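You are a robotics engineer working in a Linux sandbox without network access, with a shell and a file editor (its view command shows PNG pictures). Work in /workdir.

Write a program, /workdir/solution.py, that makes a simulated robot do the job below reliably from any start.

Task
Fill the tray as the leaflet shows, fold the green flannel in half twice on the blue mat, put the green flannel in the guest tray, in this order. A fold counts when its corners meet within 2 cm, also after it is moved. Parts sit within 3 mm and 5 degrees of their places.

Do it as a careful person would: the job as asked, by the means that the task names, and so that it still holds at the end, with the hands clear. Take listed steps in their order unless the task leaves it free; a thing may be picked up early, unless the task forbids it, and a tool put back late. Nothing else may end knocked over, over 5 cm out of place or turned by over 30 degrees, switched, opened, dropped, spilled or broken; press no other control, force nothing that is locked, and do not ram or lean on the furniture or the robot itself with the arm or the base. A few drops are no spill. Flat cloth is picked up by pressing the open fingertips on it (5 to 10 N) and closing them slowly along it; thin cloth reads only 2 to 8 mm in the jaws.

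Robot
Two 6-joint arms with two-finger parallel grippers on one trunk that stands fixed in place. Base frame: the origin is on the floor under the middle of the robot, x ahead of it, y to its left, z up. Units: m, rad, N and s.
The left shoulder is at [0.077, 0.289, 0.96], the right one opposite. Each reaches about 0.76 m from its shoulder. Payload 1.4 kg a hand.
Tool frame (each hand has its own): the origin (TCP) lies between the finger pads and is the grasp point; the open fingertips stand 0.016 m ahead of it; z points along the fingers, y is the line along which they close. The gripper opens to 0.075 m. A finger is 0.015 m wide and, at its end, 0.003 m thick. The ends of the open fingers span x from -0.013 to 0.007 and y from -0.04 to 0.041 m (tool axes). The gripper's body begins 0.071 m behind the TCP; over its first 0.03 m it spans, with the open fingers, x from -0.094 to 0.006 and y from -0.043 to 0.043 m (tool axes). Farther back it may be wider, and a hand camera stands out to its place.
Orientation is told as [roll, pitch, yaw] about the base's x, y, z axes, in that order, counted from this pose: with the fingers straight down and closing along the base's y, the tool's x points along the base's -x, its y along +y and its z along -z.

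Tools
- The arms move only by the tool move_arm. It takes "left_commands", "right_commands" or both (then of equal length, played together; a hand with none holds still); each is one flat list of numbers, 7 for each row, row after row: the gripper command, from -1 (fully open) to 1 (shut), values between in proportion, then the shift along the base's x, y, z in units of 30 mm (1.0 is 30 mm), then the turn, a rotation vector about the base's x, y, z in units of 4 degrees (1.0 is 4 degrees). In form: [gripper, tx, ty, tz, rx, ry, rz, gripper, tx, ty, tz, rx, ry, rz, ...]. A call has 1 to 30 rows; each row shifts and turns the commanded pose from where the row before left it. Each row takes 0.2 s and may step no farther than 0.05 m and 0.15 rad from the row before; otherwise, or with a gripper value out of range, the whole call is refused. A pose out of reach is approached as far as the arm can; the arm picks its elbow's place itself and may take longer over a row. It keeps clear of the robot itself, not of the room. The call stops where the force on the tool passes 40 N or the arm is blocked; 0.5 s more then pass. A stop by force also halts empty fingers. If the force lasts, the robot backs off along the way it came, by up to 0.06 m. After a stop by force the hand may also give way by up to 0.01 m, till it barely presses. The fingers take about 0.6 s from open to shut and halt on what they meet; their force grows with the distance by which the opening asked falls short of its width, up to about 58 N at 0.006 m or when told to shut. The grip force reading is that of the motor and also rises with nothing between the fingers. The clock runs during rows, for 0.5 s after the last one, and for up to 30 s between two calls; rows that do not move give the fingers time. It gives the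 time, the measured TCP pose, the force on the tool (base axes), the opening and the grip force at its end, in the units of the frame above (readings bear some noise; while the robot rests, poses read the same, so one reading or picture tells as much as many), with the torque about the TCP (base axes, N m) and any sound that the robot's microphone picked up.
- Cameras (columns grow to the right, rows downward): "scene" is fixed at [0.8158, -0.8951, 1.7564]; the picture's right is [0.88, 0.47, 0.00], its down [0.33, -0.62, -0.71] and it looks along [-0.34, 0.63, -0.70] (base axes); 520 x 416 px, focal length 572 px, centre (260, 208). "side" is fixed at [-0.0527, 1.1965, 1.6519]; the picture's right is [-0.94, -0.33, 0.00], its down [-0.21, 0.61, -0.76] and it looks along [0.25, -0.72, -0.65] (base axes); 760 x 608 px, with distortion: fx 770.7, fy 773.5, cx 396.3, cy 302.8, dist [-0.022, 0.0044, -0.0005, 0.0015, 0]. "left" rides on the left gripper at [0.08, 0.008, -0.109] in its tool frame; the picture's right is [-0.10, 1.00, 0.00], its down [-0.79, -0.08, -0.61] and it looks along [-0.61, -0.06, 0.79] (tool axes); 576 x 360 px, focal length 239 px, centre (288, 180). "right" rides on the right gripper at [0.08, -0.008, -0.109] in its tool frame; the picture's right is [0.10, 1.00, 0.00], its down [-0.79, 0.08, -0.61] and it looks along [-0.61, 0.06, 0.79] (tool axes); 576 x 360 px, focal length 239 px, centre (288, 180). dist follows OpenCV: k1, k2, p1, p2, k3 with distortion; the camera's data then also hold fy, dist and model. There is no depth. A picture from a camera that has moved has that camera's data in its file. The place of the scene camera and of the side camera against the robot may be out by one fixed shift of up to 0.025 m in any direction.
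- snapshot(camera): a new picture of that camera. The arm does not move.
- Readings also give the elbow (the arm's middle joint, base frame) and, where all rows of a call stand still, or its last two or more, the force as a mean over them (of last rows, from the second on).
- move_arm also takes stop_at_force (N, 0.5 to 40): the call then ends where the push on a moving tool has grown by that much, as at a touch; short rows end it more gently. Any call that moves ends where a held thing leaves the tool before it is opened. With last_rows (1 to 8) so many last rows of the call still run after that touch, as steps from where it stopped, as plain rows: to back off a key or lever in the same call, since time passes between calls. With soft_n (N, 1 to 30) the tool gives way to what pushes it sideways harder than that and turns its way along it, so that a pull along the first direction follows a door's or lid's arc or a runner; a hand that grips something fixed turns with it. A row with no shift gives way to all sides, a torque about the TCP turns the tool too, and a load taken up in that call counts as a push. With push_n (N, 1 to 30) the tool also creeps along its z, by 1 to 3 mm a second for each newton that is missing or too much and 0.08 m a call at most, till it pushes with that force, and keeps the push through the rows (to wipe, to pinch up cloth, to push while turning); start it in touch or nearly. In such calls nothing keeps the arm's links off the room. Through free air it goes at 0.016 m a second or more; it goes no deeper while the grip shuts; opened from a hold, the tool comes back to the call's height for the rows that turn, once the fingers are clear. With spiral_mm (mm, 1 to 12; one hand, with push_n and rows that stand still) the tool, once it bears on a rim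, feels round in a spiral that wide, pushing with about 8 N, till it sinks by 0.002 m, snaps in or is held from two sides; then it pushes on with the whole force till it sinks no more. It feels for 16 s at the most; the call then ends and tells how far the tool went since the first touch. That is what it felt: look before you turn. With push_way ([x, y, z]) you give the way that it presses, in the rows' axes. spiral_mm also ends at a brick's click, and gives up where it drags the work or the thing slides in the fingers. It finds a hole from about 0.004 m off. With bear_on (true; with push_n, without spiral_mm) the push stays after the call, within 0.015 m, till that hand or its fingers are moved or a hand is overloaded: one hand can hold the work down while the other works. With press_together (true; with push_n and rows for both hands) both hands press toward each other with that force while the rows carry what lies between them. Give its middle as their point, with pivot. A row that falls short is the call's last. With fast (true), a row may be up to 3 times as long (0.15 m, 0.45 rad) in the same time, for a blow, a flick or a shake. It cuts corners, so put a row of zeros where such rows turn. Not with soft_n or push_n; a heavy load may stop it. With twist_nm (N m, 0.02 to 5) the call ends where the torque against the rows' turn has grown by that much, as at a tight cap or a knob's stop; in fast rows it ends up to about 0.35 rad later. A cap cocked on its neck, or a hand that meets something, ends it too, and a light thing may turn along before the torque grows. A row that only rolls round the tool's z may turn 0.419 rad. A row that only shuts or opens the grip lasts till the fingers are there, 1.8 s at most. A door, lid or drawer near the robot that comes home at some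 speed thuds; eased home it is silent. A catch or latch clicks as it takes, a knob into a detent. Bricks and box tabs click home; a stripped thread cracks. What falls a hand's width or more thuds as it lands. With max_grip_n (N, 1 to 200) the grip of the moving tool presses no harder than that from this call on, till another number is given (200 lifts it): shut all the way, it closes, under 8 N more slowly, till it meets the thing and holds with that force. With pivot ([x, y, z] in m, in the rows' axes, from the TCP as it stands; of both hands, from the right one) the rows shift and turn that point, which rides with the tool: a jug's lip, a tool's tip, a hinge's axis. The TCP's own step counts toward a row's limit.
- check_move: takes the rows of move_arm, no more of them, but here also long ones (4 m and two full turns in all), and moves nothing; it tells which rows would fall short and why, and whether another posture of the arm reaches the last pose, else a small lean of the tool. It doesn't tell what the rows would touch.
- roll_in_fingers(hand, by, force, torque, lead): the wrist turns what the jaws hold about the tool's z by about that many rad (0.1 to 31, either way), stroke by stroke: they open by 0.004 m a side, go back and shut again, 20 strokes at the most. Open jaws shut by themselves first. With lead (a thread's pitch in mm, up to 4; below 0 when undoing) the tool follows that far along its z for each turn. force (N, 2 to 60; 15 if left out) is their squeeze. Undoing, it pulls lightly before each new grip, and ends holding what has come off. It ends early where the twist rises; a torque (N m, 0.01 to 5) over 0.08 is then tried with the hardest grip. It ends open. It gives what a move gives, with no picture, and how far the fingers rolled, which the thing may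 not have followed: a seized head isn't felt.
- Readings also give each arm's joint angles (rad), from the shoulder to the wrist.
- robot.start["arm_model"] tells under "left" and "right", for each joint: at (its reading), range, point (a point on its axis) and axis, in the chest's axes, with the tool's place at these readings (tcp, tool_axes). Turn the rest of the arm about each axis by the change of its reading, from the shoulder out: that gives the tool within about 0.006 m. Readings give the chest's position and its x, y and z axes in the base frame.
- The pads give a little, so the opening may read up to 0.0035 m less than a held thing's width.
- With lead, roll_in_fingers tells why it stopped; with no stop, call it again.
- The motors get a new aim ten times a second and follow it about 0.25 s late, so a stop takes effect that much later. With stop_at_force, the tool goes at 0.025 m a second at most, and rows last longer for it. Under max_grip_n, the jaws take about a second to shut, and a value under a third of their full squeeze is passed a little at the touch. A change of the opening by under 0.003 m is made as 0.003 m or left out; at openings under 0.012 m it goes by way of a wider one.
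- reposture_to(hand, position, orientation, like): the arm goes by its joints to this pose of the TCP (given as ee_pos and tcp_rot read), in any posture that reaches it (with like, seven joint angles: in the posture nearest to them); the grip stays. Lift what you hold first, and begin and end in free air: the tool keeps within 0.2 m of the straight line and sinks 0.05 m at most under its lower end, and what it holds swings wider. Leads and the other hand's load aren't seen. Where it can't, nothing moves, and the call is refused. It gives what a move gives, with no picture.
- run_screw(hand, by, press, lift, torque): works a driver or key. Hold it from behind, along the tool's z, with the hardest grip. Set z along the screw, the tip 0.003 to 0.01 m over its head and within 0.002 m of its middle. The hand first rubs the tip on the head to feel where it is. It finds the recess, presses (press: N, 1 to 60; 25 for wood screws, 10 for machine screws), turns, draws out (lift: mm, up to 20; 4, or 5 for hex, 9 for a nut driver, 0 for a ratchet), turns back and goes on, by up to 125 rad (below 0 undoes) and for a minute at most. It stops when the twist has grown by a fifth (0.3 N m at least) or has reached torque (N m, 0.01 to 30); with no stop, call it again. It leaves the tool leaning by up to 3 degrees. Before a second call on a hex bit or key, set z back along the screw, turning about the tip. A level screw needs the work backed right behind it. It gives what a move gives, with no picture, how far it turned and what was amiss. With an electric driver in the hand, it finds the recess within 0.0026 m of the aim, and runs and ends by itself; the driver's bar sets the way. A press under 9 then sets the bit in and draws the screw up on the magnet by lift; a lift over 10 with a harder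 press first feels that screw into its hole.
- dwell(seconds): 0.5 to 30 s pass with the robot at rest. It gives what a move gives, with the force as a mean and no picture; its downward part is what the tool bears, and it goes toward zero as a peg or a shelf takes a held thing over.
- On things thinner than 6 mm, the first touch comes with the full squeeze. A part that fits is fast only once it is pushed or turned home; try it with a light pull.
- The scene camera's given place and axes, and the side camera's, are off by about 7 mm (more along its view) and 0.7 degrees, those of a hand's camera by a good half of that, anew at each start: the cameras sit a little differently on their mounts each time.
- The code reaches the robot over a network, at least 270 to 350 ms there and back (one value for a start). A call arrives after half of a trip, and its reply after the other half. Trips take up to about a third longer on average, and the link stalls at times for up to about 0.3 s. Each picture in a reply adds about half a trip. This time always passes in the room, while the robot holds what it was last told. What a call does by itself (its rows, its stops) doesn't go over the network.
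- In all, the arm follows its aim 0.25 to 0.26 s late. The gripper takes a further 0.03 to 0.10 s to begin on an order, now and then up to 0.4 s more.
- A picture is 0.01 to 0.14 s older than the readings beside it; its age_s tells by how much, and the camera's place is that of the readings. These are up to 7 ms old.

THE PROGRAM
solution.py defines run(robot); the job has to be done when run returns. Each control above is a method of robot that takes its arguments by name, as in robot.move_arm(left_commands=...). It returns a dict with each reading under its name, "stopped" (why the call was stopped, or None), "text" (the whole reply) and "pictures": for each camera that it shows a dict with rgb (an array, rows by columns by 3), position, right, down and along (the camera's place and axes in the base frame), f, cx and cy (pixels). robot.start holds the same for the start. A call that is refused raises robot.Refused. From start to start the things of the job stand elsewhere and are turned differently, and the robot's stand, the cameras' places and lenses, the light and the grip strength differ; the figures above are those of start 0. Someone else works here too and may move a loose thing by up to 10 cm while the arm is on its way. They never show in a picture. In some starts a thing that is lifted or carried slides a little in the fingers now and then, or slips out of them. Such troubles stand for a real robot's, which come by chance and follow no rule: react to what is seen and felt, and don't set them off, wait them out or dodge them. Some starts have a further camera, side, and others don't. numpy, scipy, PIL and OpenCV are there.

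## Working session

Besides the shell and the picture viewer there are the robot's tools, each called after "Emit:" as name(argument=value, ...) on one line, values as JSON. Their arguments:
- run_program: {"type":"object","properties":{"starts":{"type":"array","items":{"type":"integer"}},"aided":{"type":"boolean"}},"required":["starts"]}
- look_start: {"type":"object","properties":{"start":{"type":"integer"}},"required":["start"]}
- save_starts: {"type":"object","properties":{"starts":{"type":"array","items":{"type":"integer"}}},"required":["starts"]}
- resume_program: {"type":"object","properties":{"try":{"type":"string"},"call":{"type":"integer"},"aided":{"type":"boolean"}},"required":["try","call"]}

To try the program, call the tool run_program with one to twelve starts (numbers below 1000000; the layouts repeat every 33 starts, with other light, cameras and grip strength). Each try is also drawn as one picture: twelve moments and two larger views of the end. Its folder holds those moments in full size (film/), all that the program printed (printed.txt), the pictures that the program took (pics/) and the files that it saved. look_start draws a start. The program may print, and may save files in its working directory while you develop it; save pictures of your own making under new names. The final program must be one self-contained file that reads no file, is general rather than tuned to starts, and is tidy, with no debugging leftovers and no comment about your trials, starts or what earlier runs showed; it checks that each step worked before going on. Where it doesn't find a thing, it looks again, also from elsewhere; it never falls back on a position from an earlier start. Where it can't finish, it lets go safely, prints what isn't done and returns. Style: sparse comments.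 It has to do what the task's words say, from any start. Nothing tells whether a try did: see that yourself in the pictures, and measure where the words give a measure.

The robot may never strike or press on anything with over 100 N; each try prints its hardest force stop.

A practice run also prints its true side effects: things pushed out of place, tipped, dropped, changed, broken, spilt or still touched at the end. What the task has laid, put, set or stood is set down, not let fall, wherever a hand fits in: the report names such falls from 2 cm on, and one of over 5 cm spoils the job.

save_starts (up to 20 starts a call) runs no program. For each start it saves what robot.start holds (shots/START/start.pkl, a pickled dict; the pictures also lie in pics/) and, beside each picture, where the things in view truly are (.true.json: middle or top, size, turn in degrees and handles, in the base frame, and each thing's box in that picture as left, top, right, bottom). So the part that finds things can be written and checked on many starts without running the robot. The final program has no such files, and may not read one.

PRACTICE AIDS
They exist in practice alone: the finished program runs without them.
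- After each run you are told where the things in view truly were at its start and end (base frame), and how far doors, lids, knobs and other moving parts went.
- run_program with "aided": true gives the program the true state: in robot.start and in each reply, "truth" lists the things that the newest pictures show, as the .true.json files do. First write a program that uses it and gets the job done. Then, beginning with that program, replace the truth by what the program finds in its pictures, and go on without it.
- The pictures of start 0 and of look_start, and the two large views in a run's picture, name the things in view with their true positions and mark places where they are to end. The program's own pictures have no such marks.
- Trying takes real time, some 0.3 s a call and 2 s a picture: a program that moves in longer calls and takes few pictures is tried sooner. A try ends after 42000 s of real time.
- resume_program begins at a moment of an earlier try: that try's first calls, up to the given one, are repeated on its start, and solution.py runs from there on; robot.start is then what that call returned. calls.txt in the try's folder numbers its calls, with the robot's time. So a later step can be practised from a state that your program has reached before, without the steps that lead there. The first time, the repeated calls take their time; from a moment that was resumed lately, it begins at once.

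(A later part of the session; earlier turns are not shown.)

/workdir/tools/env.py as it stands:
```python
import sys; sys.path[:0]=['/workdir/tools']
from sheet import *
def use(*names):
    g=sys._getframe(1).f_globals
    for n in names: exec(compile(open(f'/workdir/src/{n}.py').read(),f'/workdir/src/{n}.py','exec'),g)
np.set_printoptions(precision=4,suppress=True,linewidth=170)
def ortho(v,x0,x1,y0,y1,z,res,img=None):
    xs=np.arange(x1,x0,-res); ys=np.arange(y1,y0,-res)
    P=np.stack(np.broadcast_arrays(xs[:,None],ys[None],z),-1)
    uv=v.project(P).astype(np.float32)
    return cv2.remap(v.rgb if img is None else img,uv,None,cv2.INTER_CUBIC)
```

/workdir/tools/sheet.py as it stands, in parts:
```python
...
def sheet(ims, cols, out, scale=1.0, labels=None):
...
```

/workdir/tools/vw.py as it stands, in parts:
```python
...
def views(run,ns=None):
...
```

```bash
cd /workdir; cat src/parts.py
```

```text
# ---------------------------------------------------------------- seeing the parts

SURE, FOUND, FOLLOWED = 0.5, 0.38, 0.16

# Two ends of a stretch of log(green/red), log(green/blue), and its width.
COLOURS = {'green': (0.26, 0.45, 0.38, 0.48, 0.16), 'orange': (-0.45, 0.5, -0.57, 1.0, 0.07), 'pink': (-0.52, 0.03, -0.35, -0.06, 0.1),
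           'white': (-0.03, 0.07, -0.11, 0.13, 0.055), 'teal': (0.12, -0.02, 0.42, -0.07, 0.055), 'lilac': (-0.19, -0.25, -0.16, -0.2, 0.08),
           'red': (-1.0, 0.35, -0.75, 0.1, 0.2), 'bamboo': (-0.23, 0.4, -0.38, 0.8, 0.05), 'blue': (0.1, -0.13, 0.4, -0.3, 0.09)}


def likeness(hues, colour):
    *ends, width = COLOURS[colour]
    a, b = np.float32(ends).reshape(2, 2)
    share = np.clip((hues - a) @ (b - a) / ((b - a) @ (b - a)), 0, 1)
    return np.clip(2 - norm(hues - a - share[..., None] * (b - a)) / width * 1.3, 0, 1)


def likeness_in_shade(hues, colour, labelled=False):
    """The same for a part that may lie in the hand's warm shadow, or wear a white label."""
    both = np.stack([hues, hues - np.float32([-0.08, 0.11])])
    return np.maximum(likeness(both, colour), labelled * 0.7 * likeness(both, 'white')).max(0)


def ring(z, a, b=None, r=None):
    """A circle, an ellipse, or with r an oblong with round corners; given in mm."""
    angles = (np.arange(40) + 0.5) * np.pi / 20
    way, half = np.c_[np.cos(angles), np.sin(angles)], np.array([a, a if b is None else b])
    return np.c_[way * half if r is None else np.sign(way) * (half - r) + r * way, np.full(40, z)] / 1000


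class Piece:
    """A convex piece of a part, spanned by rings."""

    def __init__(self, colour, *rings):
        self.colour = colour
        self.points = np.vstack([ring(*r) for r in rings])
        self.planes = np.unique(ConvexHull(self.points).equations.round(5), axis=0)
        low, high = self.points.min(0), self.points.max(0)
        self.middle, self.half = (low + high) / 2, (high - low) / 2
        self.rounding = rings[1][3] / 1000 if len(rings[1]) > 3 else self.half[:2].min()
        shares = np.random.default_rng(0).uniform(0, 1, (24, 2))
        sides = ring(*rings[0])[::5].repeat(3, 0), ring(*rings[-1])[::5].repeat(3, 0)
        self.core = (sides[0] + (0.15 + 0.7 * shares[:, :1]) * (sides[1] - sides[0])) * np.c_[0.8 * np.sqrt(shares[:, [1, 1]]), np.ones(24)]

    def crossed(self, points, eye, margin=0.0005):
        room, rate = points @ self.planes[:, :3].T + self.planes[:, 3] + margin, (eye - points) @ self.planes[:, :3].T
        share = -room / np.where(rate == 0, 1e-12, rate)
        return np.where(rate < 0, share, 0).max(1) < np.where(rate >= 0, share, 1).min(1)

    def distance(self, points):
        d = np.abs(points - self.middle) - self.half
        flat = d[..., :2] + self.rounding
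        d = np.stack([norm(np.maximum(flat, 0)) + np.minimum(flat.max(-1), 0) - self.rounding, d[..., 2]], -1)
        return norm(np.maximum(d, 0)) + np.minimum(d.max(-1), 0)


class Shape:
    def __init__(self, pieces, rims=(), mouth=None, is_round=True, labelled=False):
        self.pieces, self.is_round, self.labelled = pieces, is_round, labelled
        self.rims = [ring(*r) for r in rims] + ([ring(*mouth)] if mouth else [])
        self.mouth = mouth and Piece(None, (mouth[0] - 0.1, *mouth[1:]), (mouth[0] + 2, *mouth[1:]))
        self.points = np.vstack([piece.points for piece in pieces])
        self.height, self.radius = self.points[:, 2].max(), norm(self.points[:, :2]).max()
        self.middle = self.height / 2 * UP

    def hides(self, points, eye):
        hidden = np.any([piece.crossed(points, eye) for piece in self.pieces], 0)
        return hidden & ~self.mouth.crossed(points, eye, 0.0) if self.mouth else hidden

    def contour(self, view, camera):
        """Points on its outlines and rims, their outward picture normals, and the piece of each (-1 on a rim)."""
        rows = []
        for k, points in list(enumerate(piece.points for piece in self.pieces)) + [(-1, rim) for rim in self.rims]:
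            uv = view.project(points, camera)
            order = cv2.convexHull(uv.astype(np.float32), returnPoints=False)[:, 0]
            loop = np.c_[points, uv][np.r_[order, order[0]]]
            sides = np.diff(loop, axis=0)
            ends = np.cumsum(norm(sides[:, 3:]))
            marks = np.linspace(0, ends[-1], int(np.clip(ends[-1] / 2.5, 8, 120)), endpoint=False)
            i = np.searchsorted(ends, marks, 'right')
            spots = loop[i + 1] - sides[i] * ((ends[i] - marks) / norm(sides[i, 3:]))[:, None]
            normals = unit(np.roll(spots[:, 3:], -1, 0) - np.roll(spots[:, 3:], 1, 0))[:, ::-1] * [1, -1]
            keep = (normals * unit(sides[i, 3:])[:, ::-1] * [1, -1]).sum(1) > 0.9
            if k < 0:
                keep &= np.any([piece.crossed(spots[:, :3], 2 * spots[:, :3] - camera[0], 0.0012) for piece in self.pieces], 0)
            rows.append(np.c_[spots[:, :3], normals, np.full(len(i), k)][keep])
        rows = np.vstack(rows)
        rows = rows[~np.any([piece.crossed(rows[:, :3], camera[0]) for piece in self.pieces], 0)]
        return rows[:, :3], rows[:, 3:5], rows[:, 5].astype(int)


def bottle(colour):
    return Shape([Piece(colour, (0, 13.5), (1.5, 14.9), (59.5, 14.9), (63.3, 13.7), (66.4, 10.3)),
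                  Piece(colour, (66.4, 10.3), (81.3, 10.3), (81.9, 9.7))], labelled=True)


TUBE = Shape([Piece('blue', (0, 11.4), (20, 11.9)), Piece('white', (20, 11.6), (28, 11.8, 11.5), (44, 12.3, 8.6), (63, 13.1, 4.7), (83, 0.1)),
              Piece('white', (21, 1), (63, 13.1, 4.7), (84, 14.1, 0.4))], is_round=False)
DISH = Shape([Piece('teal', (0, 37.2, 25.2, 6), (10, 39, 27, 8), (16.6, 39, 27, 8), (17.5, 38.2, 26.2, 7.2))],
             mouth=(17.2, 35.8, 23.8, 4.5), is_round=False)
SOAP = Shape([Piece('lilac', (0, 24.2, 13.2, 1), (4.8, 29, 18, 6.5), (1.4, 27.6, 16.6, 5), (20.4, 27.6, 16.6, 5), (17, 29, 18, 6.5),
                    (21.8, 24.2, 13.2, 1))], is_round=False)
POT = Shape([Piece('white', (0, 24), (44.5, 24.1), (44.8, 23.8))], [(44.5, 24.1)], mouth=(44.6, 21.2))
CANDLE = Shape([Piece('red', (0, 17.4), (26.2, 18.9))], [(26.2, 18.9)])
CANDLE.pieces[0].core[::2, 2] = CANDLE.height  # in the pot only its top shows
LID = Shape([Piece('bamboo', (0, 20), (5.9, 20)), Piece('bamboo', (5.9, 24), (11.6, 24)),
             Piece('bamboo', (11.6, 7.6), (25.8, 7.6), (26.8, 6.6))], [(11.6, 24)])


class Fixtures:
    """The tray, as what parts rest on, and it and the robot's base plate as they block the view."""

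    def __init__(self, world):
        self.world = world

    @property
    def pose(self):
        return flat_pose(self.world.tray)

    def hides(self, points, eye):
        def at_height(z):
            return points + np.clip((z - points[:, 2:]) / np.maximum(eye[2] - points[:, 2:], 1e-3), 0, 1) * (eye - points)

        by_plate = np.any([box_distance(at_height(z), *PLATE) < 0.006 for z in (0.845, 0.895)], 0)
        return by_plate | (tray_distance(at_height(TABLE + TRAY_HIGH - 0.001), self.world.tray) < -0.0005)


class Thing:
    """A shape somewhere: in the room, or riding on the tray or in a hand."""

    def __init__(self, name, shape):
        self.name, self.shape = name, shape
        self.base = self.local = None

    def put(self, pose, base=None):
        self.base, self.local = base, compose(invert(base.pose), pose) if base else pose

    @property
    def pose(self):
        return compose(self.base.pose, self.local) if self.base else self.local

    def solids(self):
        return [carry(self.pose, piece.points[::2]) for piece in self.shape.pieces]

    def distance(self, points):
        local = carry(invert(self.pose), points)
        return np.min([piece.distance(local) for piece in self.shape.pieces], 0)

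    def hides(self, points, eye):
        back = invert(self.pose)
        points, eye = carry(back, points), carry(back, eye)
        if norm(cross(self.shape.middle - eye, unit(points - eye))).min(initial=1) > np.hypot(self.shape.radius, self.shape.height / 2):
            return np.zeros(len(points), bool)
        return self.shape.hides(points, eye)


class Sight:
    """What one view shows of a shape at about a pose."""

    def __init__(self, view, shape, pose, screens):
        self.view, self.shape = view, shape
        points, normals, pieces = shape.contour(view, compose(invert(pose), view.pose))
        self.full = len(points)
        shown = self.shown(carry(pose, points), screens)
        self.points, self.normals, self.pieces = points[shown], normals[shown], pieces[shown]

    def shown(self, points, screens):
        view = self.view
        shown = view.sees(view.project(points), 4) & (view.local(points)[:, 2] > 0.03)
        for screen in screens:
            shown &= ~screen.hides(points, view.pose[0])
        return shown

    def find(self, pose, reach):
        """The likeliest edge across each point."""
        view, uv, rows = self.view, self.view.project(carry(pose, self.points)), np.arange(len(self.points))
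        profiles, offsets = across(view.colour, uv, self.normals, reach + 2)
        level = ndimage.gaussian_filter1d(profiles, 6, axis=1)
        rise = rises(profiles) / norm(level)[..., None]
        strength = np.sqrt(np.maximum(9 * (rise ** 2).sum(-1) - 8 * (rise * unit(level)).sum(-1) ** 2, 0))
        hues = sample(view.hues, uv[:, None] + offsets[:, None] * self.normals[:, None])
        own = np.ones_like(strength)
        for k, piece in enumerate(self.shape.pieces):
            own[self.pieces == k] = likeness_in_shade(hues[self.pieces == k], piece.colour, self.shape.labelled and k == 0)
        fitting = 0.15 + np.roll(own, 9, 1) * (1 - 0.5 * np.roll(own, -9, 1))
        crests = (strength == ndimage.maximum_filter1d(strength, 5, axis=1)) & (np.abs(offsets) <= reach) & (strength > 0.025)
        merit = crests * np.sqrt(np.minimum(strength, 0.25)) * fitting * np.exp(-(offsets / reach) ** 2)
        i = np.clip(merit.argmax(1), 1, len(offsets) - 2)
        a, b, c = (strength[rows, i + k] for k in (-1, 0, 1))
        self.found = uv + self.normals * (offsets[i] + 0.2 + 0.125 * np.clip((a - c) / np.minimum(a - 2 * b + c, -1e-9), -1, 1))[:, None]
        self.trust = crests[rows, i] * np.minimum(b / 0.08, 1) * np.minimum(2 * fitting[rows, i], 1)

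    def misfit(self, pose):
        points = carry(pose, self.points)
        pull = self.view.pull(points, self.normals)
        return ((self.found - self.view.project(points)) * self.normals).sum(1), np.c_[pull, cross(points - pose[0], pull)]


class Fit:
    """A shape's pose, drawn from a guess to the edges in the views; the doubt is the spread of its twist."""

    def __init__(self, shape, guess, views, doubt, screens=(), reaches=(6, 4, 3, 2, 2)):
        info, twist, self.pose = np.linalg.inv(doubt), np.zeros(6), guess
        self.met, self.colour, self.seen, self.sights = 0.0, 0.0, 0.0, []
        for reach in reaches:
            sights = [s for s in (Sight(view, shape, self.pose, screens) for view in views) if len(s.points) > max(10, 0.2 * s.full)]
            if not sights:
                return
            for sight in sights:
                sight.find(self.pose, reach)
            trust = np.concatenate([sight.trust for sight in sights])
            for scale in (reach / 2, reach / 3, reach / 4):
                miss, J = map(np.concatenate, zip(*(sight.misfit(self.pose) for sight in sights)))
                weight = trust * edge_weights(miss, scale)
                twist = twist + np.linalg.solve(J.T * weight @ J + info, J.T @ (weight * miss) - info @ twist)
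                self.pose = nudged(guess, twist)
        self.sights, self.spread = sights, np.linalg.inv(J.T * weight @ J + info)
        self.seen = sum(len(sight.points) / sight.full for sight in sights)
        self.met = np.mean(trust * np.exp(-(miss / 1.0) ** 2))
        shades = []
        for sight, piece in itertools.product(sights, shape.pieces):
            core = carry(self.pose, piece.core)
            hues = sample(sight.view.hues, sight.view.project(core))[sight.shown(core, screens)]
            shades += [np.max([likeness_in_shade(hues, p.colour, shape.labelled and piece is shape.pieces[0]) for p in shape.pieces], 0)]
        self.colour = np.concatenate(shades + [[0]]).mean()

    @property
    def merit(self):
        return self.met * self.colour * min(1.0, 0.5 + self.seen)


def tilt_of(pose):
    return np.arccos(min(1.0, pose[1][2, 2]))


def resting_doubt(shape, pose, shift, yaw):
    return np.diag([shift, shift, 0.001, 0.003, 0.003, 1e-4 if shape.is_round and tilt_of(pose) < 0.05 else yaw]) ** 2


def free_doubt(shape, pose, shift, swing):
    """The doubt of a part that may be shifted, and swung about its middle, in any way."""
    axes = pose[1].T * [[swing], [swing], [1e-4 if shape.is_round else swing]]
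    twists = np.vstack([np.eye(3, 6) * shift, np.c_[cross(axes, -pose[1] @ shape.middle), axes]])
    return twists.T @ twists


def likeness_map(view, colour):
    if colour not in view.maps:
        view.maps[colour] = likeness(view.hues, colour).astype(np.float32)
    return view.maps[colour]


def grain_of(view):
    """For each pixel the direction of its edge as a doubled angle, short where there is none."""
    if 'grain' not in view.maps:
        logs = np.log(view.colour)
        g = slopes(np.dstack([logs.mean(2), 2 * (logs - logs.mean(2, keepdims=True))]), 0.8)
        gx, gy = g[..., :4], g[..., 4:]
        tensor = cv2.GaussianBlur(np.dstack([(gx * gx - gy * gy).sum(2), 2 * (gx * gy).sum(2), (gx * gx + gy * gy).sum(2)]), (0, 0), 0.7)
        view.maps['grain'] = tensor[..., :2] / (tensor[..., 2:] + np.float32(0.02 ** 2))
    return view.maps['grain']


def along_grain(view, uv, normals):
    nx, ny = np.moveaxis(normals, -1, 0)
    return (sample(grain_of(view), uv) * np.stack([nx * nx - ny * ny, 2 * nx * ny], -1)).sum(-1)


def likely_spots(shape, views, spots, screens):
    """The spots where the views best show the shape's colours and rims, the likeliest first."""
    total, count = np.zeros(len(spots)), np.zeros(len(spots))
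    around = ring(1000 * shape.height, 1000 * shape.radius + 6)[::5]
    for view in views:
        maps = {piece.colour: likeness_map(view, piece.colour) for piece in shape.pieces}
        middles = spots + shape.middle
        shown = view.sees(view.project(middles), 6) & (view.local(middles)[:, 2] > 0.05)
        for screen in screens:
            shown[shown] = ~screen.hides(middles[shown], view.pose[0])
        count[shown] += 1
        shown &= np.max([sample(cv2.dilate(m, np.ones((7, 7))), view.project(middles)) for m in maps.values()], 0) > 0.3
        if not shown.any():
            continue

        def pixels(points):
            return view.project(spots[shown, None] + points)

        total[shown] += np.mean([sample(maps[p.colour], pixels(p.core[::3] * [0.7, 0.7, 1])).mean(1) for p in shape.pieces], 0)
        total[shown] -= 0.4 * sample(maps[shape.pieces[-1].colour], pixels(around)).mean(1)
        for rim in shape.rims[:shape.is_round]:
            uv = pixels(rim[::2])
            total[shown] += 2 * along_grain(view, uv, unit(np.roll(uv, 1, 1) - np.roll(uv, -1, 1))[..., ::-1] * [1, -1]).mean(1)
    score = total / (count + 0.7)
    for _ in range(4):
        best = spots[score.argmax()]
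        yield best
        score[norm(spots - best) < 0.015] = -1


def best_of(shape, views, poses, shifts, screens):
    """These poses, each shifted so that its contour runs best along the views' edges, the best first."""
    scores = np.zeros((len(poses), len(shifts)))
    for score, pose in zip(scores, poses):
        count = 10
        for sight in (Sight(view, shape, pose, screens) for view in views):
            if len(sight.points) > 10:
                every = max(2, len(sight.points) // 50)
                normals = sight.normals[::every]
                uv = sight.view.project(carry(pose, sight.points[::every]) + shifts[:, None])
                score += along_grain(sight.view, uv, normals).sum(1)
                for k, piece in enumerate(shape.pieces):
                    own = sight.pieces[::every] == k
                    if own.any():
                        score += 0.5 * sample(likeness_map(sight.view, piece.colour), uv[:, own] - 3 * normals[own]).sum(1)
                count += uv.shape[1]
        score /= count
    return [shifted(poses[k], shifts[scores[k].argmax()]) for k in np.argsort(-scores.max(1))]


def square_of(reach, step):
    return np.array([(x, y, 0) for x, y in itertools.product(np.arange(-reach, reach + 1e-6, step), repeat=2)])


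def resting(shape, spot, R):
    """The pose with this attitude whose middle is over the spot and whose lowest point is level with it."""
    return at(spot[:2] - (R @ shape.middle)[:2], spot[2] - (shape.points @ R[2]).min()), R


def standing_fits(shape, views, spots, screens):
    for spot in likely_spots(shape, views, spots, screens):
        yaws = (0.0,) if shape.is_round else np.arange(15) * np.pi / 15
        guess = best_of(shape, views, [(spot, rz(yaw)) for yaw in yaws], square_of(0.012, 0.0015), screens)[0]
        yield Fit(shape, guess, views, resting_doubt(shape, guess, 0.003, 0.15), screens, (4, 3, 3, 3))


def fallen_fits(shape, views, spots, screens):
    lump = Shape([Piece(shape.pieces[0].colour, (4, 8), (22, 8))])
    tilts, rolls = np.radians([20, 50, 75, 90, 100, 130]), (0.0, np.pi / 2)[:2 - shape.is_round]
    attitudes = [rz(yaw) @ ry(tilt) @ rz(roll) for yaw in np.arange(30) * np.pi / 15 for tilt in tilts for roll in rolls]
    for spot in likely_spots(lump, views, spots, screens):
        near = sorted(views, key=lambda view: norm(view.pose[0] - spot) + (not view.sees(view.project(spot + 0.015 * UP), 20)))[:3]
        for guess in best_of(shape, near, [resting(shape, spot, R) for R in attitudes], square_of(0.008 + shape.height / 3, 0.002), screens)[:4]:
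            yield Fit(shape, guess, views, free_doubt(shape, guess, 0.004, 0.15), screens, (6, 5, 4, 3, 3))


def first_sure(fits):
    """The first fit that leaves no doubt, or else the best."""
    best = None
    for fit in fits:
        best = fit if best is None or fit.merit > best.merit else best
        if best.merit > SURE:
            break
    return best
```

```bash
cd /workdir; ps aux | grep train | cut -c1-150 | head -2; grep -E '^\[(34[3-9]|35[0-9]|36[0-6]) ' runs/048_start77/say.txt | cut -c1-140 | grep -v held; sed -n '355,361p' runs/048_start77/calls.txt | cut -c1-250; for s in runs/048_start*; do echo ${s##*start} $(grep -E 'letting go (soap|candle)' $s/say.txt | cut -d']' -f2) $(grep -E 'plan soap' $s/say.txt | tail -1| cut -d']' -f2); done; cat src/plan.py | sed -n 1,75p
```

```text
agent    21931  0.0  0.0   4320  2668 ?        S    08:39   0:00 grep train
[343 636s] gripped soap m0.70 c0.96 s0.8 err(0,-1,0)-0
[352 651s] over soap 21.0 (-0.9,0.8,0.9|0.0,0.2,0.1)
[353 652s] over soap 18.0 (-0.5,0.7,-1.4|0.0,0.1,0.0)
[354 654s] over soap 16.0 (0.2,0.4,-1.3|0.1,0.0,0.1)
[355 655s] in soap 10.0 (0.2,0.4,0.2|0.2,-0.1,-0.0) 3.5
[356 657s] in soap 7.4 (-0.3,-0.4,-1.0|0.0,0.0,0.0) 4.0
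[357 658s] in soap 7.4 (0.1,-0.2,1.2|0.1,0.0,-0.0) 2.6
[358 660s] over soap 7.4 (-0.2,0.1,1.1|0.1,-0.0,-0.0)
[358 660s] letting go soap (0.4,-0.3,6.3|-0.1,0.0,0.0)
[366 679s] check soap m0.08 c0.00 s1.5 err(35,-2,-85)0 tilt7/0 at(46,49,110) (0.1,-0.3,-0.0|-0.0,-0.0,0.5) [0.08 (0.4,-0.5,-0.0|-0.0,-0.0,0.
355 655.1 s move_arm
356 656.6 s move_arm
357 658.0 s move_arm
358 659.5 s move_arm
359 661.0 s move_arm
360 662.3 s move_arm
361 664.6 s move_arm
66 letting go candle (-0.2,-0.1,23.8|0.0,-0.0,0.1) letting go soap (0.2,-0.2,6.1|-0.0,0.1,-0.2) plan soap right grip0 lean0.6 merit0.85 seat
68 letting go candle (0.1,0.1,24.3|-0.0,-0.1,0.1) letting go soap (-0.4,-0.2,4.3|-0.1,0.1,-0.0) letting go soap (-0.1,-0.6,0.6|-0.1,-0.2,-0.1) plan soap left grip2 lean0.3 merit0.56 seat
71 letting go candle (-0.5,0.2,25.2|0.0,-0.0,-0.1) letting go soap (-0.7,0.2,12.2|-0.0,0.1,0.0) letting go soap (-0.3,-0.3,1.0|-0.1,-0.2,-0.1) plan soap left grip2 lean0.5 merit0.52 seat
73
74 letting go candle (0.6,-0.1,23.5|-0.1,-0.2,0.0) letting go soap (0.5,0.4,7.0|0.0,-0.1,0.1) plan soap right grip0 lean0.8 merit0.69 seat
77 letting go candle (-0.3,0.1,23.1|-0.1,0.0,-0.0) letting go soap (0.4,-0.3,6.3|-0.1,0.0,0.0) plan soap right grip0 lean0.5 merit0.86 seat
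79 letting go candle (-0.3,-0.0,23.5|-0.0,0.1,-0.1) letting go soap (-0.4,-0.2,0.1|-0.1,0.1,0.2) letting go soap (0.4,0.3,8.4|0.2,-0.3,-0.1) plan soap right grip0 lean0.5 merit0.83 seat
81 letting go candle (0.2,0.7,24.2|0.2,0.0,-0.2) letting go soap (-0.1,1.0,0.6|-0.1,0.1,0.1) letting go soap (-0.0,0.2,5.0|0.1,0.1,-0.0) plan soap left grip0 lean0.3 merit0.85 seat
86 letting go candle (0.3,0.0,22.8|0.0,0.1,-0.3) letting go soap (-0.5,0.1,7.7|-0.2,0.2,0.2) letting go soap (1.0,-0.6,1.9|-0.1,-0.1,0.1) plan soap left grip2 lean0.3 merit0.57 seat
93 letting go candle (0.2,0.3,23.9|-0.0,-0.1,0.0) letting go soap (-0.5,-0.3,7.9|-0.1,-0.1,0.1) plan soap left grip0 lean0.3 merit0.95 seat
95 letting go candle (0.2,0.4,23.4|0.0,-0.1,0.1) letting go soap (0.5,0.2,9.0|-0.0,-0.1,-0.1) plan soap right grip0 lean0.6 merit0.85 seat
97 letting go candle (0.2,0.2,22.3|-0.1,0.1,0.1) letting go soap (-0.1,0.6,0.8|0.2,-0.0,-0.0) letting go soap (-0.2,0.0,6.1|0.2,0.1,0.0) plan soap left grip0 lean0.3 merit0.89 seat


# ---------------------------------------------------------------- choosing grips

PAD = 0.008
IN_BAY = [(-0.037, 0), (-0.012, 0.04), (-0.012, -0.04), (-0.087, 0)]
BESIDE_TRAY = [(x, y) for x in (-0.08, 0.0, 0.08) for y in (-0.19, -0.28)]


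class Grip:
    """A way to hold a part: the pads' point on it (mm), the hand's heading, the width, and how far to open to let go."""

    def __init__(self, point, heading, width, play=10, cost=0.0, seats=True, pad=PAD, spare=18):
        self.point, self.heading, self.width, self.play = np.array(point) / 1000, heading, width / 1000, play / 1000
        self.cost, self.seats, self.pad = cost, seats, pad
        self.wide = min(self.width + spare / 1000, JAW)

    def hold(self, lean):
        """The tool's pose in the part's frame."""
        R = tool_rot(self.heading, lean)
        return self.point - self.pad * R[:, 2], R


class Part(Thing):
    """A thing with its place on its host: the point in the host's frame, and how deep it is sunk there."""

    def __init__(self, name, shape, grips, squeeze, host, place, sunk):
        super().__init__(name, shape)
        self.grips, self.squeeze, self.host, self.place, self.sunk = grips, squeeze, host, np.array(place), sunk
        self.seated, self.placings, self.alarms, self.yaw_doubt = False, 0, 0, 0.1

    @property
    def seat(self):
        return compose(self.host.pose, (self.place, rz(np.pi / 2 * isinstance(self.host, Fixtures))))

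    @property
    def top(self):
        return carry(self.pose, self.shape.points)[:, 2].max()

    def copies(self, pose):
        """The poses that look the same; a lying tube may also roll a little in the grip."""
        count = 24 if self.shape.is_round else 2
        rolls = (0.0, -0.15, 0.15) if self.shape is TUBE and has_fallen(pose) else (0.0,)
        return [(pose[0], pose[1] @ rz(2 * np.pi * k / count + roll)) for k in range(count) for roll in rolls]


def kit(tray):
    """The parts in the leaflet's order."""
    square = np.pi / 2
    by_body = [Grip((0, 0, 49), 0, 29.8), Grip((0, 0, 76), 0, 20.6, cost=0.3), Grip((0, 0, 45), 0, 29.8, cost=0.4, seats=False, pad=0.011, spare=9)]
    parts = [Part(f'{colour} bottle', bottle(colour), by_body, 25, tray, at(hole, HOLE_FLOOR), TRAY_HIGH - HOLE_FLOOR)
             for colour, (hole, _) in zip(('green', 'orange', 'pink'), HOLES)]
    grips = [Grip((0, 0, 56), square, 24.5), Grip((0, 0, 52), 0, 16), Grip((0, 0, 70), square, 26, cost=0.3), Grip((0, 0, 68), 0, 11, cost=0.3),
             Grip((0, 0, 15), square, 23.4, cost=0.1, seats=False), Grip((0, 0, 48), square, 24.5, cost=0.2, seats=False, pad=0.0135, spare=10)]
    tube = Part('toothpaste', TUBE, grips, 20, tray, at(HOLES[3][0], TUBE_FLOOR), TRAY_HIGH - TUBE_FLOOR)
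    pot = Part('pot', POT, [Grip((0, 0, 34), 0, 48)], 25, tray, at(POT_SEAT, POT_FLOOR), TRAY_HIGH - POT_FLOOR)
    grips = [Grip((0, 0, 16), 0, 54, 7, seats=False), Grip((37.5, 0, 19.6), square, 3, 11, 0.2), Grip((-37.5, 0, 19.6), square, 3, 11, 0.2),
             Grip((0, 25.5, 19.6), 0, 3, 11, 0.2), Grip((0, -25.5, 19.6), 0, 3, 11, 0.2)]
    dish = Part('dish', DISH, grips, 40, tray, at(DISH_SEAT, DISH_FLOOR), TRAY_HIGH - DISH_FLOOR)
    candle = Part('candle', CANDLE, [Grip((0, 0, 27), 0, 37.6)], 15, pot, (0, 0, 0.005), 0.04)
    grips = [Grip((0, 0, 18), square, 58, 8), Grip((0, 0, 18), 0, 36, 8, 0.1), Grip((0, 0, 24), square, 58, 8, 0.4), Grip((0, 0, 24), 0, 36, 8, 0.4)]
    soap = Part('soap', SOAP, grips, 15, dish, (0, 0, 0.0045), 0.013)
    lid = Part('lid', LID, [Grip((0, 0, 24), 0, 15.2)], 20, pot, (0, 0, 0.0389), 0.0059)
    return parts + [tube, pot, dish, candle, soap, lid]


def has_fallen(pose):
    return bool(tilt_of(pose) > 0.55)


def tipped(shape, pose, spin):
    """The pose, tipped by a rotation vector over its lowest edge."""
    offsets = shape.points @ pose[1].T
    edge = offsets[(offsets @ turn(spin)[2]).argmin()]
    return pose[0] + edge - turn(spin) @ edge, turn(spin) @ pose[1]
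```

```bash
cd /workdir; sed -n 75,190p src/plan.py; ls runs/048_start77/pics | sed -n '1,200p' | grep png | awk -F_ '$1>=350 && $1<=368' | tr '\n' ' '; sed -n 1,25p tools/c1.py | cut -c1-200; cat tools/vw.py | head -20
```

```text
    return pose[0] + edge - turn(spin) @ edge, turn(spin) @ pose[1]


class Move:
    """One lift: which arm holds the part how, the copies of its pose at both ends, and how well that suits."""

    def __init__(self, arm, grip, lean, start, goal, merit, seats):
        self.arm, self.grip, self.lean, self.hold = arm, grip, lean, grip.hold(lean)
        self.start, self.goal, self.merit, self.seats = start, goal, merit, seats
        self.rest = goal


class Planner:
    def __init__(self, rig, part):
        self.rig, self.part = rig, part
        leans = range(-22, 24) if has_fallen(part.pose) else range(-6, 12)
        self.ways = list(itertools.product(rig.arms.values(), part.grips, np.array(leans) / 10))
        self.margin = -0.001 if has_fallen(part.pose) else 0.002
        self.known = {}

    def ease(self, arm, tool, opening, taking):
        """From 0 to 1: how freely the hand can come straight down to this pose."""
        rig, part = self.rig, self.part
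        if slack(ik(arm.hand, tool)) < -0.15:
            return 0.0
        qs = [arm.joints_for(shifted(tool, z * UP)) for z in (0, 0.007, 0.03, 0.06)]
        loose = min(min(map(slack, qs[:3])) - 0.04, slack(qs[3]) - 0.01) / 0.1
        if loose <= 0 or rig.clearance(arm, qs[:1], opening, TABLE, (part, part.host), False) < self.margin:
            return 0.0
        if taking and rig.clearance(arm, qs[:1], opening, TABLE, (part,), False) < 0:
            return 0.0
        room = (rig.clearance(arm, qs[1:], opening, TABLE, (part, part.host), False) - self.margin) / 0.009
        return max(0.0, min(loose, room, 1.0))

    def choices(self, way, pose):
        """The pose's copies with the most that each could be worth, the best first."""
        key = way, pose[0].tobytes(), pose[1].tobytes()
            arm, grip, lean = way
            hold, choices = grip.hold(lean), [(0.0, None)]
            for copy_ in self.part.copies(pose):
                p, R = compose(copy_, hold)
                twist, slant = abs(wrap(bearing(R[:, 1]) - np.pi / 2 - facing(arm.hand, p))), np.arctan2(-R[2, 0], -R[2, 2])
                if twist < 2.2 and abs(R[2, 1]) < 0.45 and -1.2 < slant < 1.4:
                    choices.append(((1 - 0.1 * twist - abs(R[2, 1])) * (1 - grip.cost - 0.3 * abs(slant - 0.3)), copy_))
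            self.known[key] = sorted(choices, key=lambda choice: -choice[0])

    def best_copy(self, way, pose, taking):
        key = way, pose[0].tobytes(), pose[1].tobytes(), taking
            arm, grip, lean = way
            best = 0.0, None
            for most, copy_ in self.choices(way, pose):
                if most > best[0]:
                    ease = self.ease(arm, compose(copy_, grip.hold(lean)), grip.wide if taking else grip.width + grip.play, taking)
                    best = max(best, (most * ease, copy_), key=lambda pair: pair[0])
            self.known[key] = best

    def move(self, start, goal, seats, least=0.0):
        """The best single lift between two poses, if it is better than that. A squat part may be left to tip upright."""
        best = None
        may_tip = has_fallen(start) and not has_fallen(goal) and self.part.shape.height < 0.05
        for way in sorted(self.ways, key=lambda way: -self.choices(way, start)[0][0]):
            arm, grip, lean = way
            for spared in np.sign(lean) * np.array([0.0, 0.2, 0.4] if may_tip else [0.0]):
                eased = arm, grip, lean - spared
                if seats and not grip.seats or self.choices(way, start)[0][0] <= least or self.choices(eased, goal)[0][0] <= least:
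                    continue
                ease, first = self.best_copy(way, start, True)
                other, last = self.best_copy(eased, goal, False) if ease > least else (0.0, None)
                if min(ease, other) * (1 - abs(spared)) > least:
                    least = min(ease, other) * (1 - abs(spared))
                    best = Move(*way, first, last, least, seats)
                    best.goal = tipped(self.part.shape, last, spared * compose(last, best.hold)[1][:, 1])
        return best

    def stops(self, attitude):
        """Poses in the tray's bay, for a fallen part also beside the tray, where it can be set down to be taken anew."""
        shape, tray = self.part.shape, self.rig.world.tray
        yaws = np.arange(12) * np.pi / 6 if attitude[2, 2] < 1 else np.arange(1 if shape.is_round else 8) * np.pi / 8
        for offset, yaw in itertools.product(IN_BAY + BESIDE_TRAY * has_fallen(self.part.pose), yaws):
            xy = carry(flat_pose(tray), at(offset, 0))[:2]
            stop = resting(shape, at(xy, floor_at(xy, tray)), rz(yaw) @ attitude)
            outline = carry(stop, shape.points[::3])
            if all(thing.distance(outline).min() > 0.02 for thing in self.rig.things if thing is not self.part):
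                yield stop

    def to_stop(self, start, least=0.0):
        best = None
        for stop in self.stops(np.eye(3)):
            best = self.move(start, stop, False, best.merit + 0.02 if best else least) or best
        return best

    def onward(self, start, least=0.0):
        """The lift to the seat; for a fallen part, the one that stands it up."""
        return self.to_stop(start, least) if has_fallen(start) else self.move(start, self.part.seat, True, least)

    def first_move(self, wary=True):
        """That lift, or else one to a stop from where it goes better."""
        start = self.part.pose
        best = self.onward(start)
        if best and (best.merit > (0.15 if has_fallen(start) else 0.35) or not wary):
            return best
        least = 1.6 * best.merit if best else 0.0
        for stop in self.stops(start[1] if has_fallen(start) else np.eye(3)):
            there = self.move(start, stop, False, least)
            onward = there and self.onward(stop, least)
            if onward:
                best, least = there, min(there.merit, onward.merit) + 0.02
        return best
350_right.png 366_right.png 368_right.png from vw import *
def tcorners(v,s):
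    t=[t for t in v.truth if t['name']=='green flannel'][0]; T=truth(s); tray=np.array(T['blue mat']['top'])-[.025,.425,0]
    w=v.world[0]; return np.array([rz(w[2])@(np.array(c)-at(tray,0))+at(w,0) for c in t['own_corners']])
def crop(v,c,half,size,gain=True):
    u=v.project(c); s=2*half*v.focal[0]/v.local(c)[2]/size
    M=np.array([[s,0,u[0]-s*size/2],[0,s,u[1]-s*size/2]])
    im=cv2.warpAffine(v.rgb,M,(size,size),flags=cv2.WARP_INVERSE_MAP|cv2.INTER_CUBIC)
    if gain: im=np.clip(im*(150/np.percentile(im[...,1],70)),0,255).astype(np.uint8)
    return im,(lambda uv:(uv-M[:,2])/s)
if __name__=='__main__':
    ims=[];lab=[]; half=float(sys.argv[1])
    for a in sys.argv[2:]:
        run,s,ns=a.split(':')
        for v in views(f'{run}_start{s}',[int(n) for n in ns.split(',')]):
            C=tcorners(v,int(s)); near=C[norm(C-v.pose[0])<norm(C-v.pose[0]).min()+.1]; im,f=crop(v,np.median(near,0),half,330)
            for u,col in zip(f(v.project(C)),((255,0,0),(255,255,0),(0,255,255),(255,0,255))): cv2.circle(im,tuple(np.round(u).astype(int)),2,col,-1)
            ims.append(im[::-1,::-1]); lab.append(f'{s}:{v.n}')
    sheet(ims,min(5,len(ims)),'../v/a.png',1,lab)
from env import *
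use('kin','cam','world')
def views(run,ns=None):
    out=[]
    with open((glob.glob(f'/workdir/runs/{run}/views.pkl') or glob.glob(f'/workdir/runs/{run}*/views.pkl'))[0],'rb') as f:
        while True:
            try: d=pickle.load(f)
            except EOFError: break
            if ns is not None and d['n'] not in ns: continue
            v=object.__new__(View); v.__dict__.update(d); v.maps={}; v.rgb=cv2.imdecode(d['png'],1)
            v.colour = v.rgb.astype(np.float32) + 4
            v.light = v.colour[..., 0] + v.colour[..., 1]
            v.blue = (v.colour[..., 2] - v.colour[..., 0]) / (1.5 * np.percentile(v.colour[::4, ::4], 75))
            v.free = np.ones(v.rgb.shape[:2], np.uint8)
            logs=np.log(cv2.GaussianBlur(v.colour,(0,0),0.8)); v.hues=(logs[...,1:2]-logs[...,::2]-getattr(v,'cast',0)).astype(np.float32)
            if hasattr(v,'mount'): v.mask_gripper(v.mount,v.opening)
            out.append(v)
    return out
def tile(v,w=400,h=260):
    im=v.rgb
```

```bash
cd /workdir/tools; cat > c3.py <<'E'
from vw import *
ims=[];lab=[]
for a in sys.argv[1:]:
    run,s,ns=a.split(':')
    for v in views(f'{run}_start{s}',[int(n) for n in ns.split(',')]): ims.append(v.rgb); lab.append(f'{s}:{v.n} cast {v.cast.round(2)}')
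sheet(ims,3,'../v/a.png',.85,lab)
E
python c3.py 048:77:347,350,351,366 048:73:106,109,112 048:93:499,501,502; ls -la ../v/a.png
```

```text
-rw-r--r-- 1 agent agent 1538875 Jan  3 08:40 ../v/a.png
```

View /workdir/v/a.png

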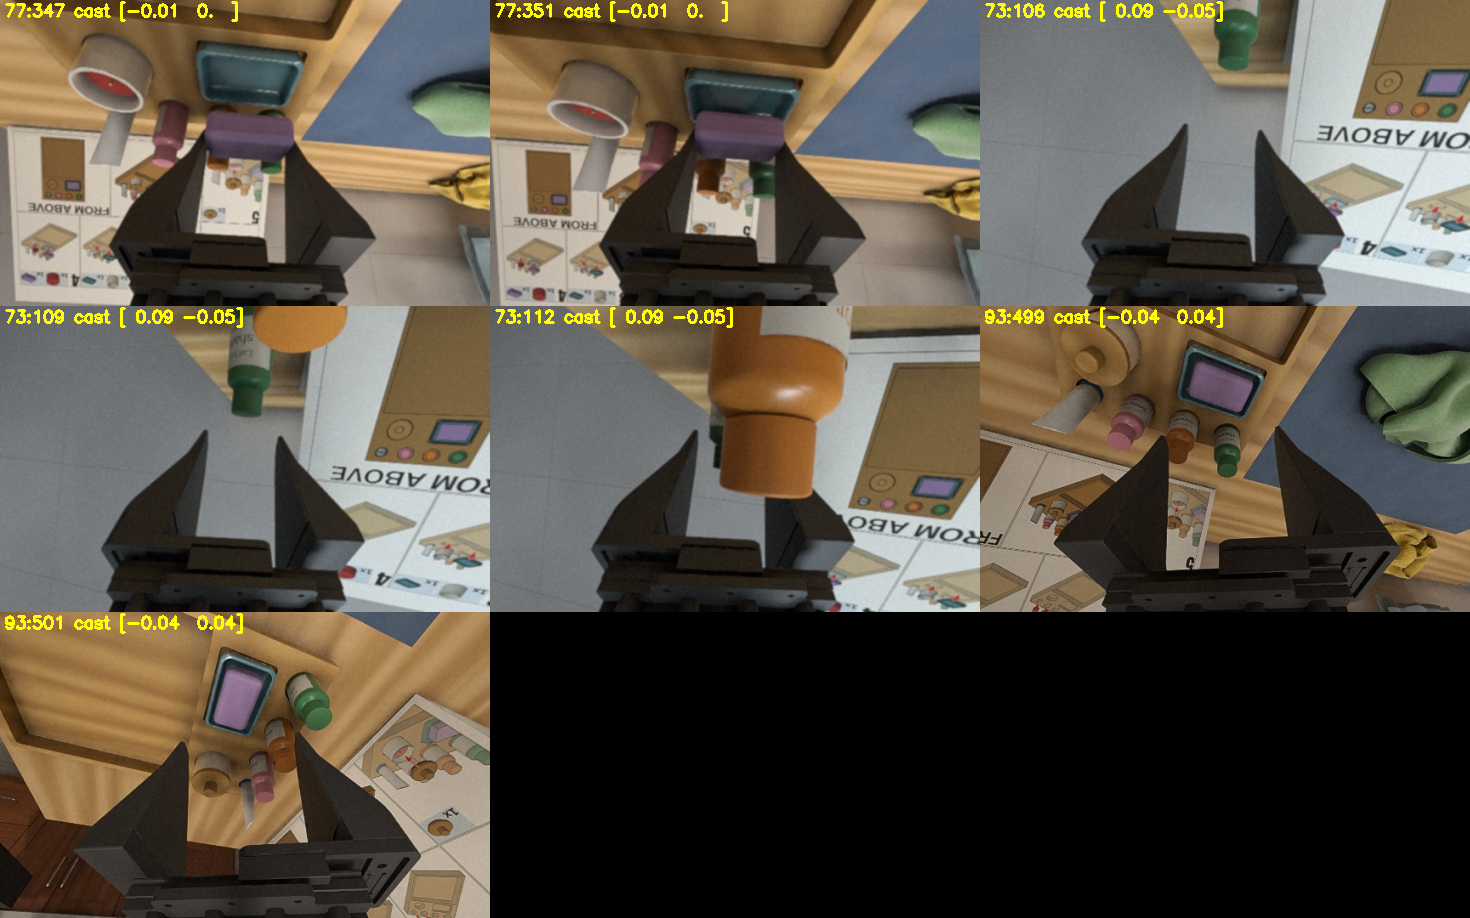

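```bash
cd /workdir; for s in runs/048_start*; do n=${s##*start}; [ $n = 73 ] && continue; grep -E 'check soap|\] trouble|STOP' $s/say.txt | sed -E 's/ \[0\.[0-9]+ \(.*//' | cut -c1-150 | sed "s/^/$n /"; done; echo; cat runs/048_start*/say.txt | grep -E '\] check' | sed -E 's/.*check ([a-z]+).* (err\([^)]*\)[-0-9]*).*(at\([^)]*\)).*/\1 \3/' | sort | uniq -c | awk '{printf "%s %s%s; ", $1,$2,$3} END{print ""}' | cut -c1-2500
```

```text
66 [420 840s] check soap m0.66 c0.95 s1.5 err(0,-1,1)-1 at(80,50,25) (-0.6,0.2,0.7|-0.0,-0.0,-0.5)
66 [536 1136s] STOP stopped in row 9 (right hand): the held thing left the tool; the commanded pose is now the measured one [] {'left': array([0.362, 0.4
66 [817 1865s] STOP stopped in row 8 (left hand): the held thing left the tool; the commanded pose is now the measured one [] {'left': array([0.482, 0.40
68 [254 462s] trouble dish the dish has been moved
68 [398 718s] check soap m0.76 c0.98 s1.5 err(-0,-0,0)0 at(79,49,25) (-2.6,0.3,0.3|-0.0,-0.0,-0.9)
68 [436 778s] check soap m0.64 c0.98 s2.0 err(-1,1,2)-0 tilt0/2 at(83,47,25) (1.2,-1.1,2.4|-1.4,-2.0,-0.6)
68 [554 1073s] STOP stopped in row 9 (left hand): the held thing left the tool; the commanded pose is now the measured one [] {'left': array([0.323, 0.44
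68 [712 1488s] STOP stopped in row 8 (left hand): the held thing left the tool; the commanded pose is now the measured one [] {'left': array([0.476, 0.14
68 [772 1668s] STOP stopped in row 9 (right hand): the held thing left the tool; the commanded pose is now the measured one [] {'left': array([0.349, 0.4
68 [890 2013s] STOP stopped in row 7 (left hand): the held thing left the tool; the commanded pose is now the measured one [] {'left': array([0.337, 0.33
71 [167 301s] trouble orange bottle the orange bottle does not go in
71 [363 668s] trouble pot the pot has been moved
71 [593 1082s] check soap m0.59 c0.98 s1.5 err(0,1,0)-2 at(79,47,25) (-2.4,0.4,0.3|0.0,0.0,-1.8)
71 [639 1157s] check soap m0.72 c0.98 s1.5 err(-1,1,1)-0 at(83,47,25) (0.5,0.3,1.1|-0.0,-0.0,0.7)
71 [764 1487s] STOP stopped in row 9 (left hand): the held thing left the tool; the commanded pose is now the measured one [] {'left': array([0.357, 0.25
71 [922 1933s] STOP stopped in row 9 (right hand): the held thing left the tool; the commanded pose is now the measured one [] {'left': array([0.362, 0.4
74 [213 386s] trouble pot the pot has been moved
74 [419 736s] check soap m0.78 c0.98 s1.4 err(1,-0,1)-0 at(81,49,25) (1.0,0.2,0.7|0.0,-0.0,0.9)
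74 [475 849s] STOP stopped in row 9 (left hand): the held thing left the tool; the commanded pose is now the measured one [] {'left': array([0.409, 0.435
74 [565 1079s] STOP stopped in row 7 (left hand): the held thing left the tool; the commanded pose is now the measured one [] {'left': array([0.43 , 0.41
74 [655 1337s] STOP stopped in row 9 (right hand): the held thing left the tool; the commanded pose is now the measured one [] {'left': array([0.337, 0.5
74 [825 1799s] STOP stopped in row 9 (left hand): the held thing left the tool; the commanded pose is now the measured one [] {'left': array([0.341, 0.53
74 [900 1983s] STOP stopped in row 8 (left hand): the held thing left the tool; the commanded pose is now the measured one [] {'left': array([0.357, 0.36
74 [928 2093s] STOP stopped in row 9 (left hand): the held thing left the tool; the commanded pose is now the measured one [] {'left': array([0.424, 0.33
77 [366 679s] check soap m0.08 c0.00 s1.5 err(35,-2,-85)0 tilt7/0 at(46,49,110) (0.1,-0.3,-0.0|-0.0,-0.0,0.5)
79 [476 857s] check soap m0.80 c0.98 s1.5 err(1,0,1)1 at(79,49,25) (-1.1,0.9,0.9|-0.0,0.0,1.5)
79 [786 1650s] STOP stopped in row 9 (right hand): the held thing left the tool; the commanded pose is now the measured one [] {'left': array([0.415, 0.4
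79 [865 1859s] STOP stopped in row 8 (left hand): the held thing left the tool; the commanded pose is now the measured one [] {'left': array([0.497, 0.24
81 [374 701s] trouble soap the lid has been moved
81 [398 758s] trouble soap the lid has been moved
81 [496 949s] check soap m0.78 c0.98 s2.0 err(1,0,1)0 at(81,50,25) (0.3,1.7,0.6|-0.0,-0.0,-0.7)
86 [382 680s] check soap m0.76 c0.98 s2.0 err(-0,-0,0)0 at(81,50,25) (0.2,0.9,0.3|-0.0,0.0,-3.9)
86 [421 741s] check soap m0.77 c0.98 s2.0 err(-0,-0,-0)-0 at(82,48,25) (1.1,-1.0,-0.3|-0.0,0.0,-0.0)
86 [685 1414s] STOP stopped in row 6 (left hand): the held thing left the tool; the commanded pose is now the measured one [] {'left': array([0.437, 0.38
86 [1111 2541s] STOP stopped in row 14 (left hand): the arm was blocked; the commanded pose is now the measured one [] {'left': array([0.408, 0.284, 0.77
93 [452 835s] check soap m0.73 c0.98 s2.0 err(-0,0,-0)0 at(80,48,25) (-1.3,0.3,-0.3|-0.0,-0.0,-0.1)
95 [399 712s] check soap m0.68 c0.98 s1.5 err(0,-0,1)-0 at(81,50,25) (-0.6,1.1,0.6|-0.0,-0.0,-1.3)
95 [754 1617s] STOP stopped in row 7 (right hand): the held thing left the tool; the commanded pose is now the measured one [] {'left': array([0.555, 0.4
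95 [922 2126s] STOP stopped in row 9 (right hand): the held thing left the tool; the commanded pose is now the measured one [] {'left': array([0.55 , 0.4
97 [166 344s] trouble green bottle the soap has been moved
97 [521 984s] check soap m0.83 c0.98 s1.7 err(-0,-0,1)-0 at(81,50,25) (-0.9,1.5,0.7|-0.0,0.0,-0.3)
97 [642 1299s] STOP stopped in row 8 (right hand): the held thing left the tool; the commanded pose is now the measured one [] {'left': array([0.33 , 0.5

1 candleat(78,-56,20); 1 candleat(79,-53,20); 1 candleat(79,-55,20); 2 candleat(79,-56,20); 2 candleat(80,-54,20); 1 candleat(81,-53,20); 1 candleat(81,-54,20); 2 candleat(81,-55,20); 1 dishat(80,47,20); 1 dishat(80,49,20); 1 dishat(80,50,20); 3 dishat(81,49,20); 2 dishat(82,48,20); 1 dishat(82,49,20); 1 dishat(83,46,20); 1 dishat(83,48,20); 1 dishat(83,49,20); 2 greenat(138,77,8); 4 greenat(138,79,8); 2 greenat(139,78,8); 3 greenat(140,79,8); 1 lidat(80,-54,53); 1 lidat(80,-56,53); 1 lidat(81,-54,53); 4 lidat(81,-55,53); 1 lidat(82,-54,53); 1 lidat(82,-55,53); 1 lidat(83,-55,53); 1 orangeat(138,24,8); 3 orangeat(138,26,8); 1 orangeat(138,27,8); 1 orangeat(139,25,8); 2 orangeat(139,26,8); 2 orangeat(139,27,8); 1 orangeat(140,26,8); 1 pinkat(138,-25,8); 1 pinkat(138,-27,8); 1 pinkat(138,-28,8); 2 pinkat(139,-25,8); 1 pinkat(139,-26,8); 4 pinkat(140,-25,8); 1 pinkat(140,-27,8); 2 potat(80,-56,15); 1 potat(80,-57,15); 3 potat(81,-55,15); 1 potat(81,-56,15); 3 potat(82,-55,15); 1 potat(82,-56,15); 1 soapat(46,49,110); 1 soapat(79,47,25); 2 soapat(79,49,25); 1 soapat(80,48,25); 1 soapat(80,50,25); 1 soapat(81,49,25); 4 soapat(81,50,25); 1 soapat(82,48,25); 2 soapat(83,47,25); 4 toothpasteat(138,-77,12); 2 toothpasteat(138,-78,12); 1 toothpasteat(138,-79,12); 1 toothpasteat(139,-77,12); 3 toothpasteat(140,-77,12); 1 toothpasteat(140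,-78,12); 1 toothpasteat(140,-79,12); 
```

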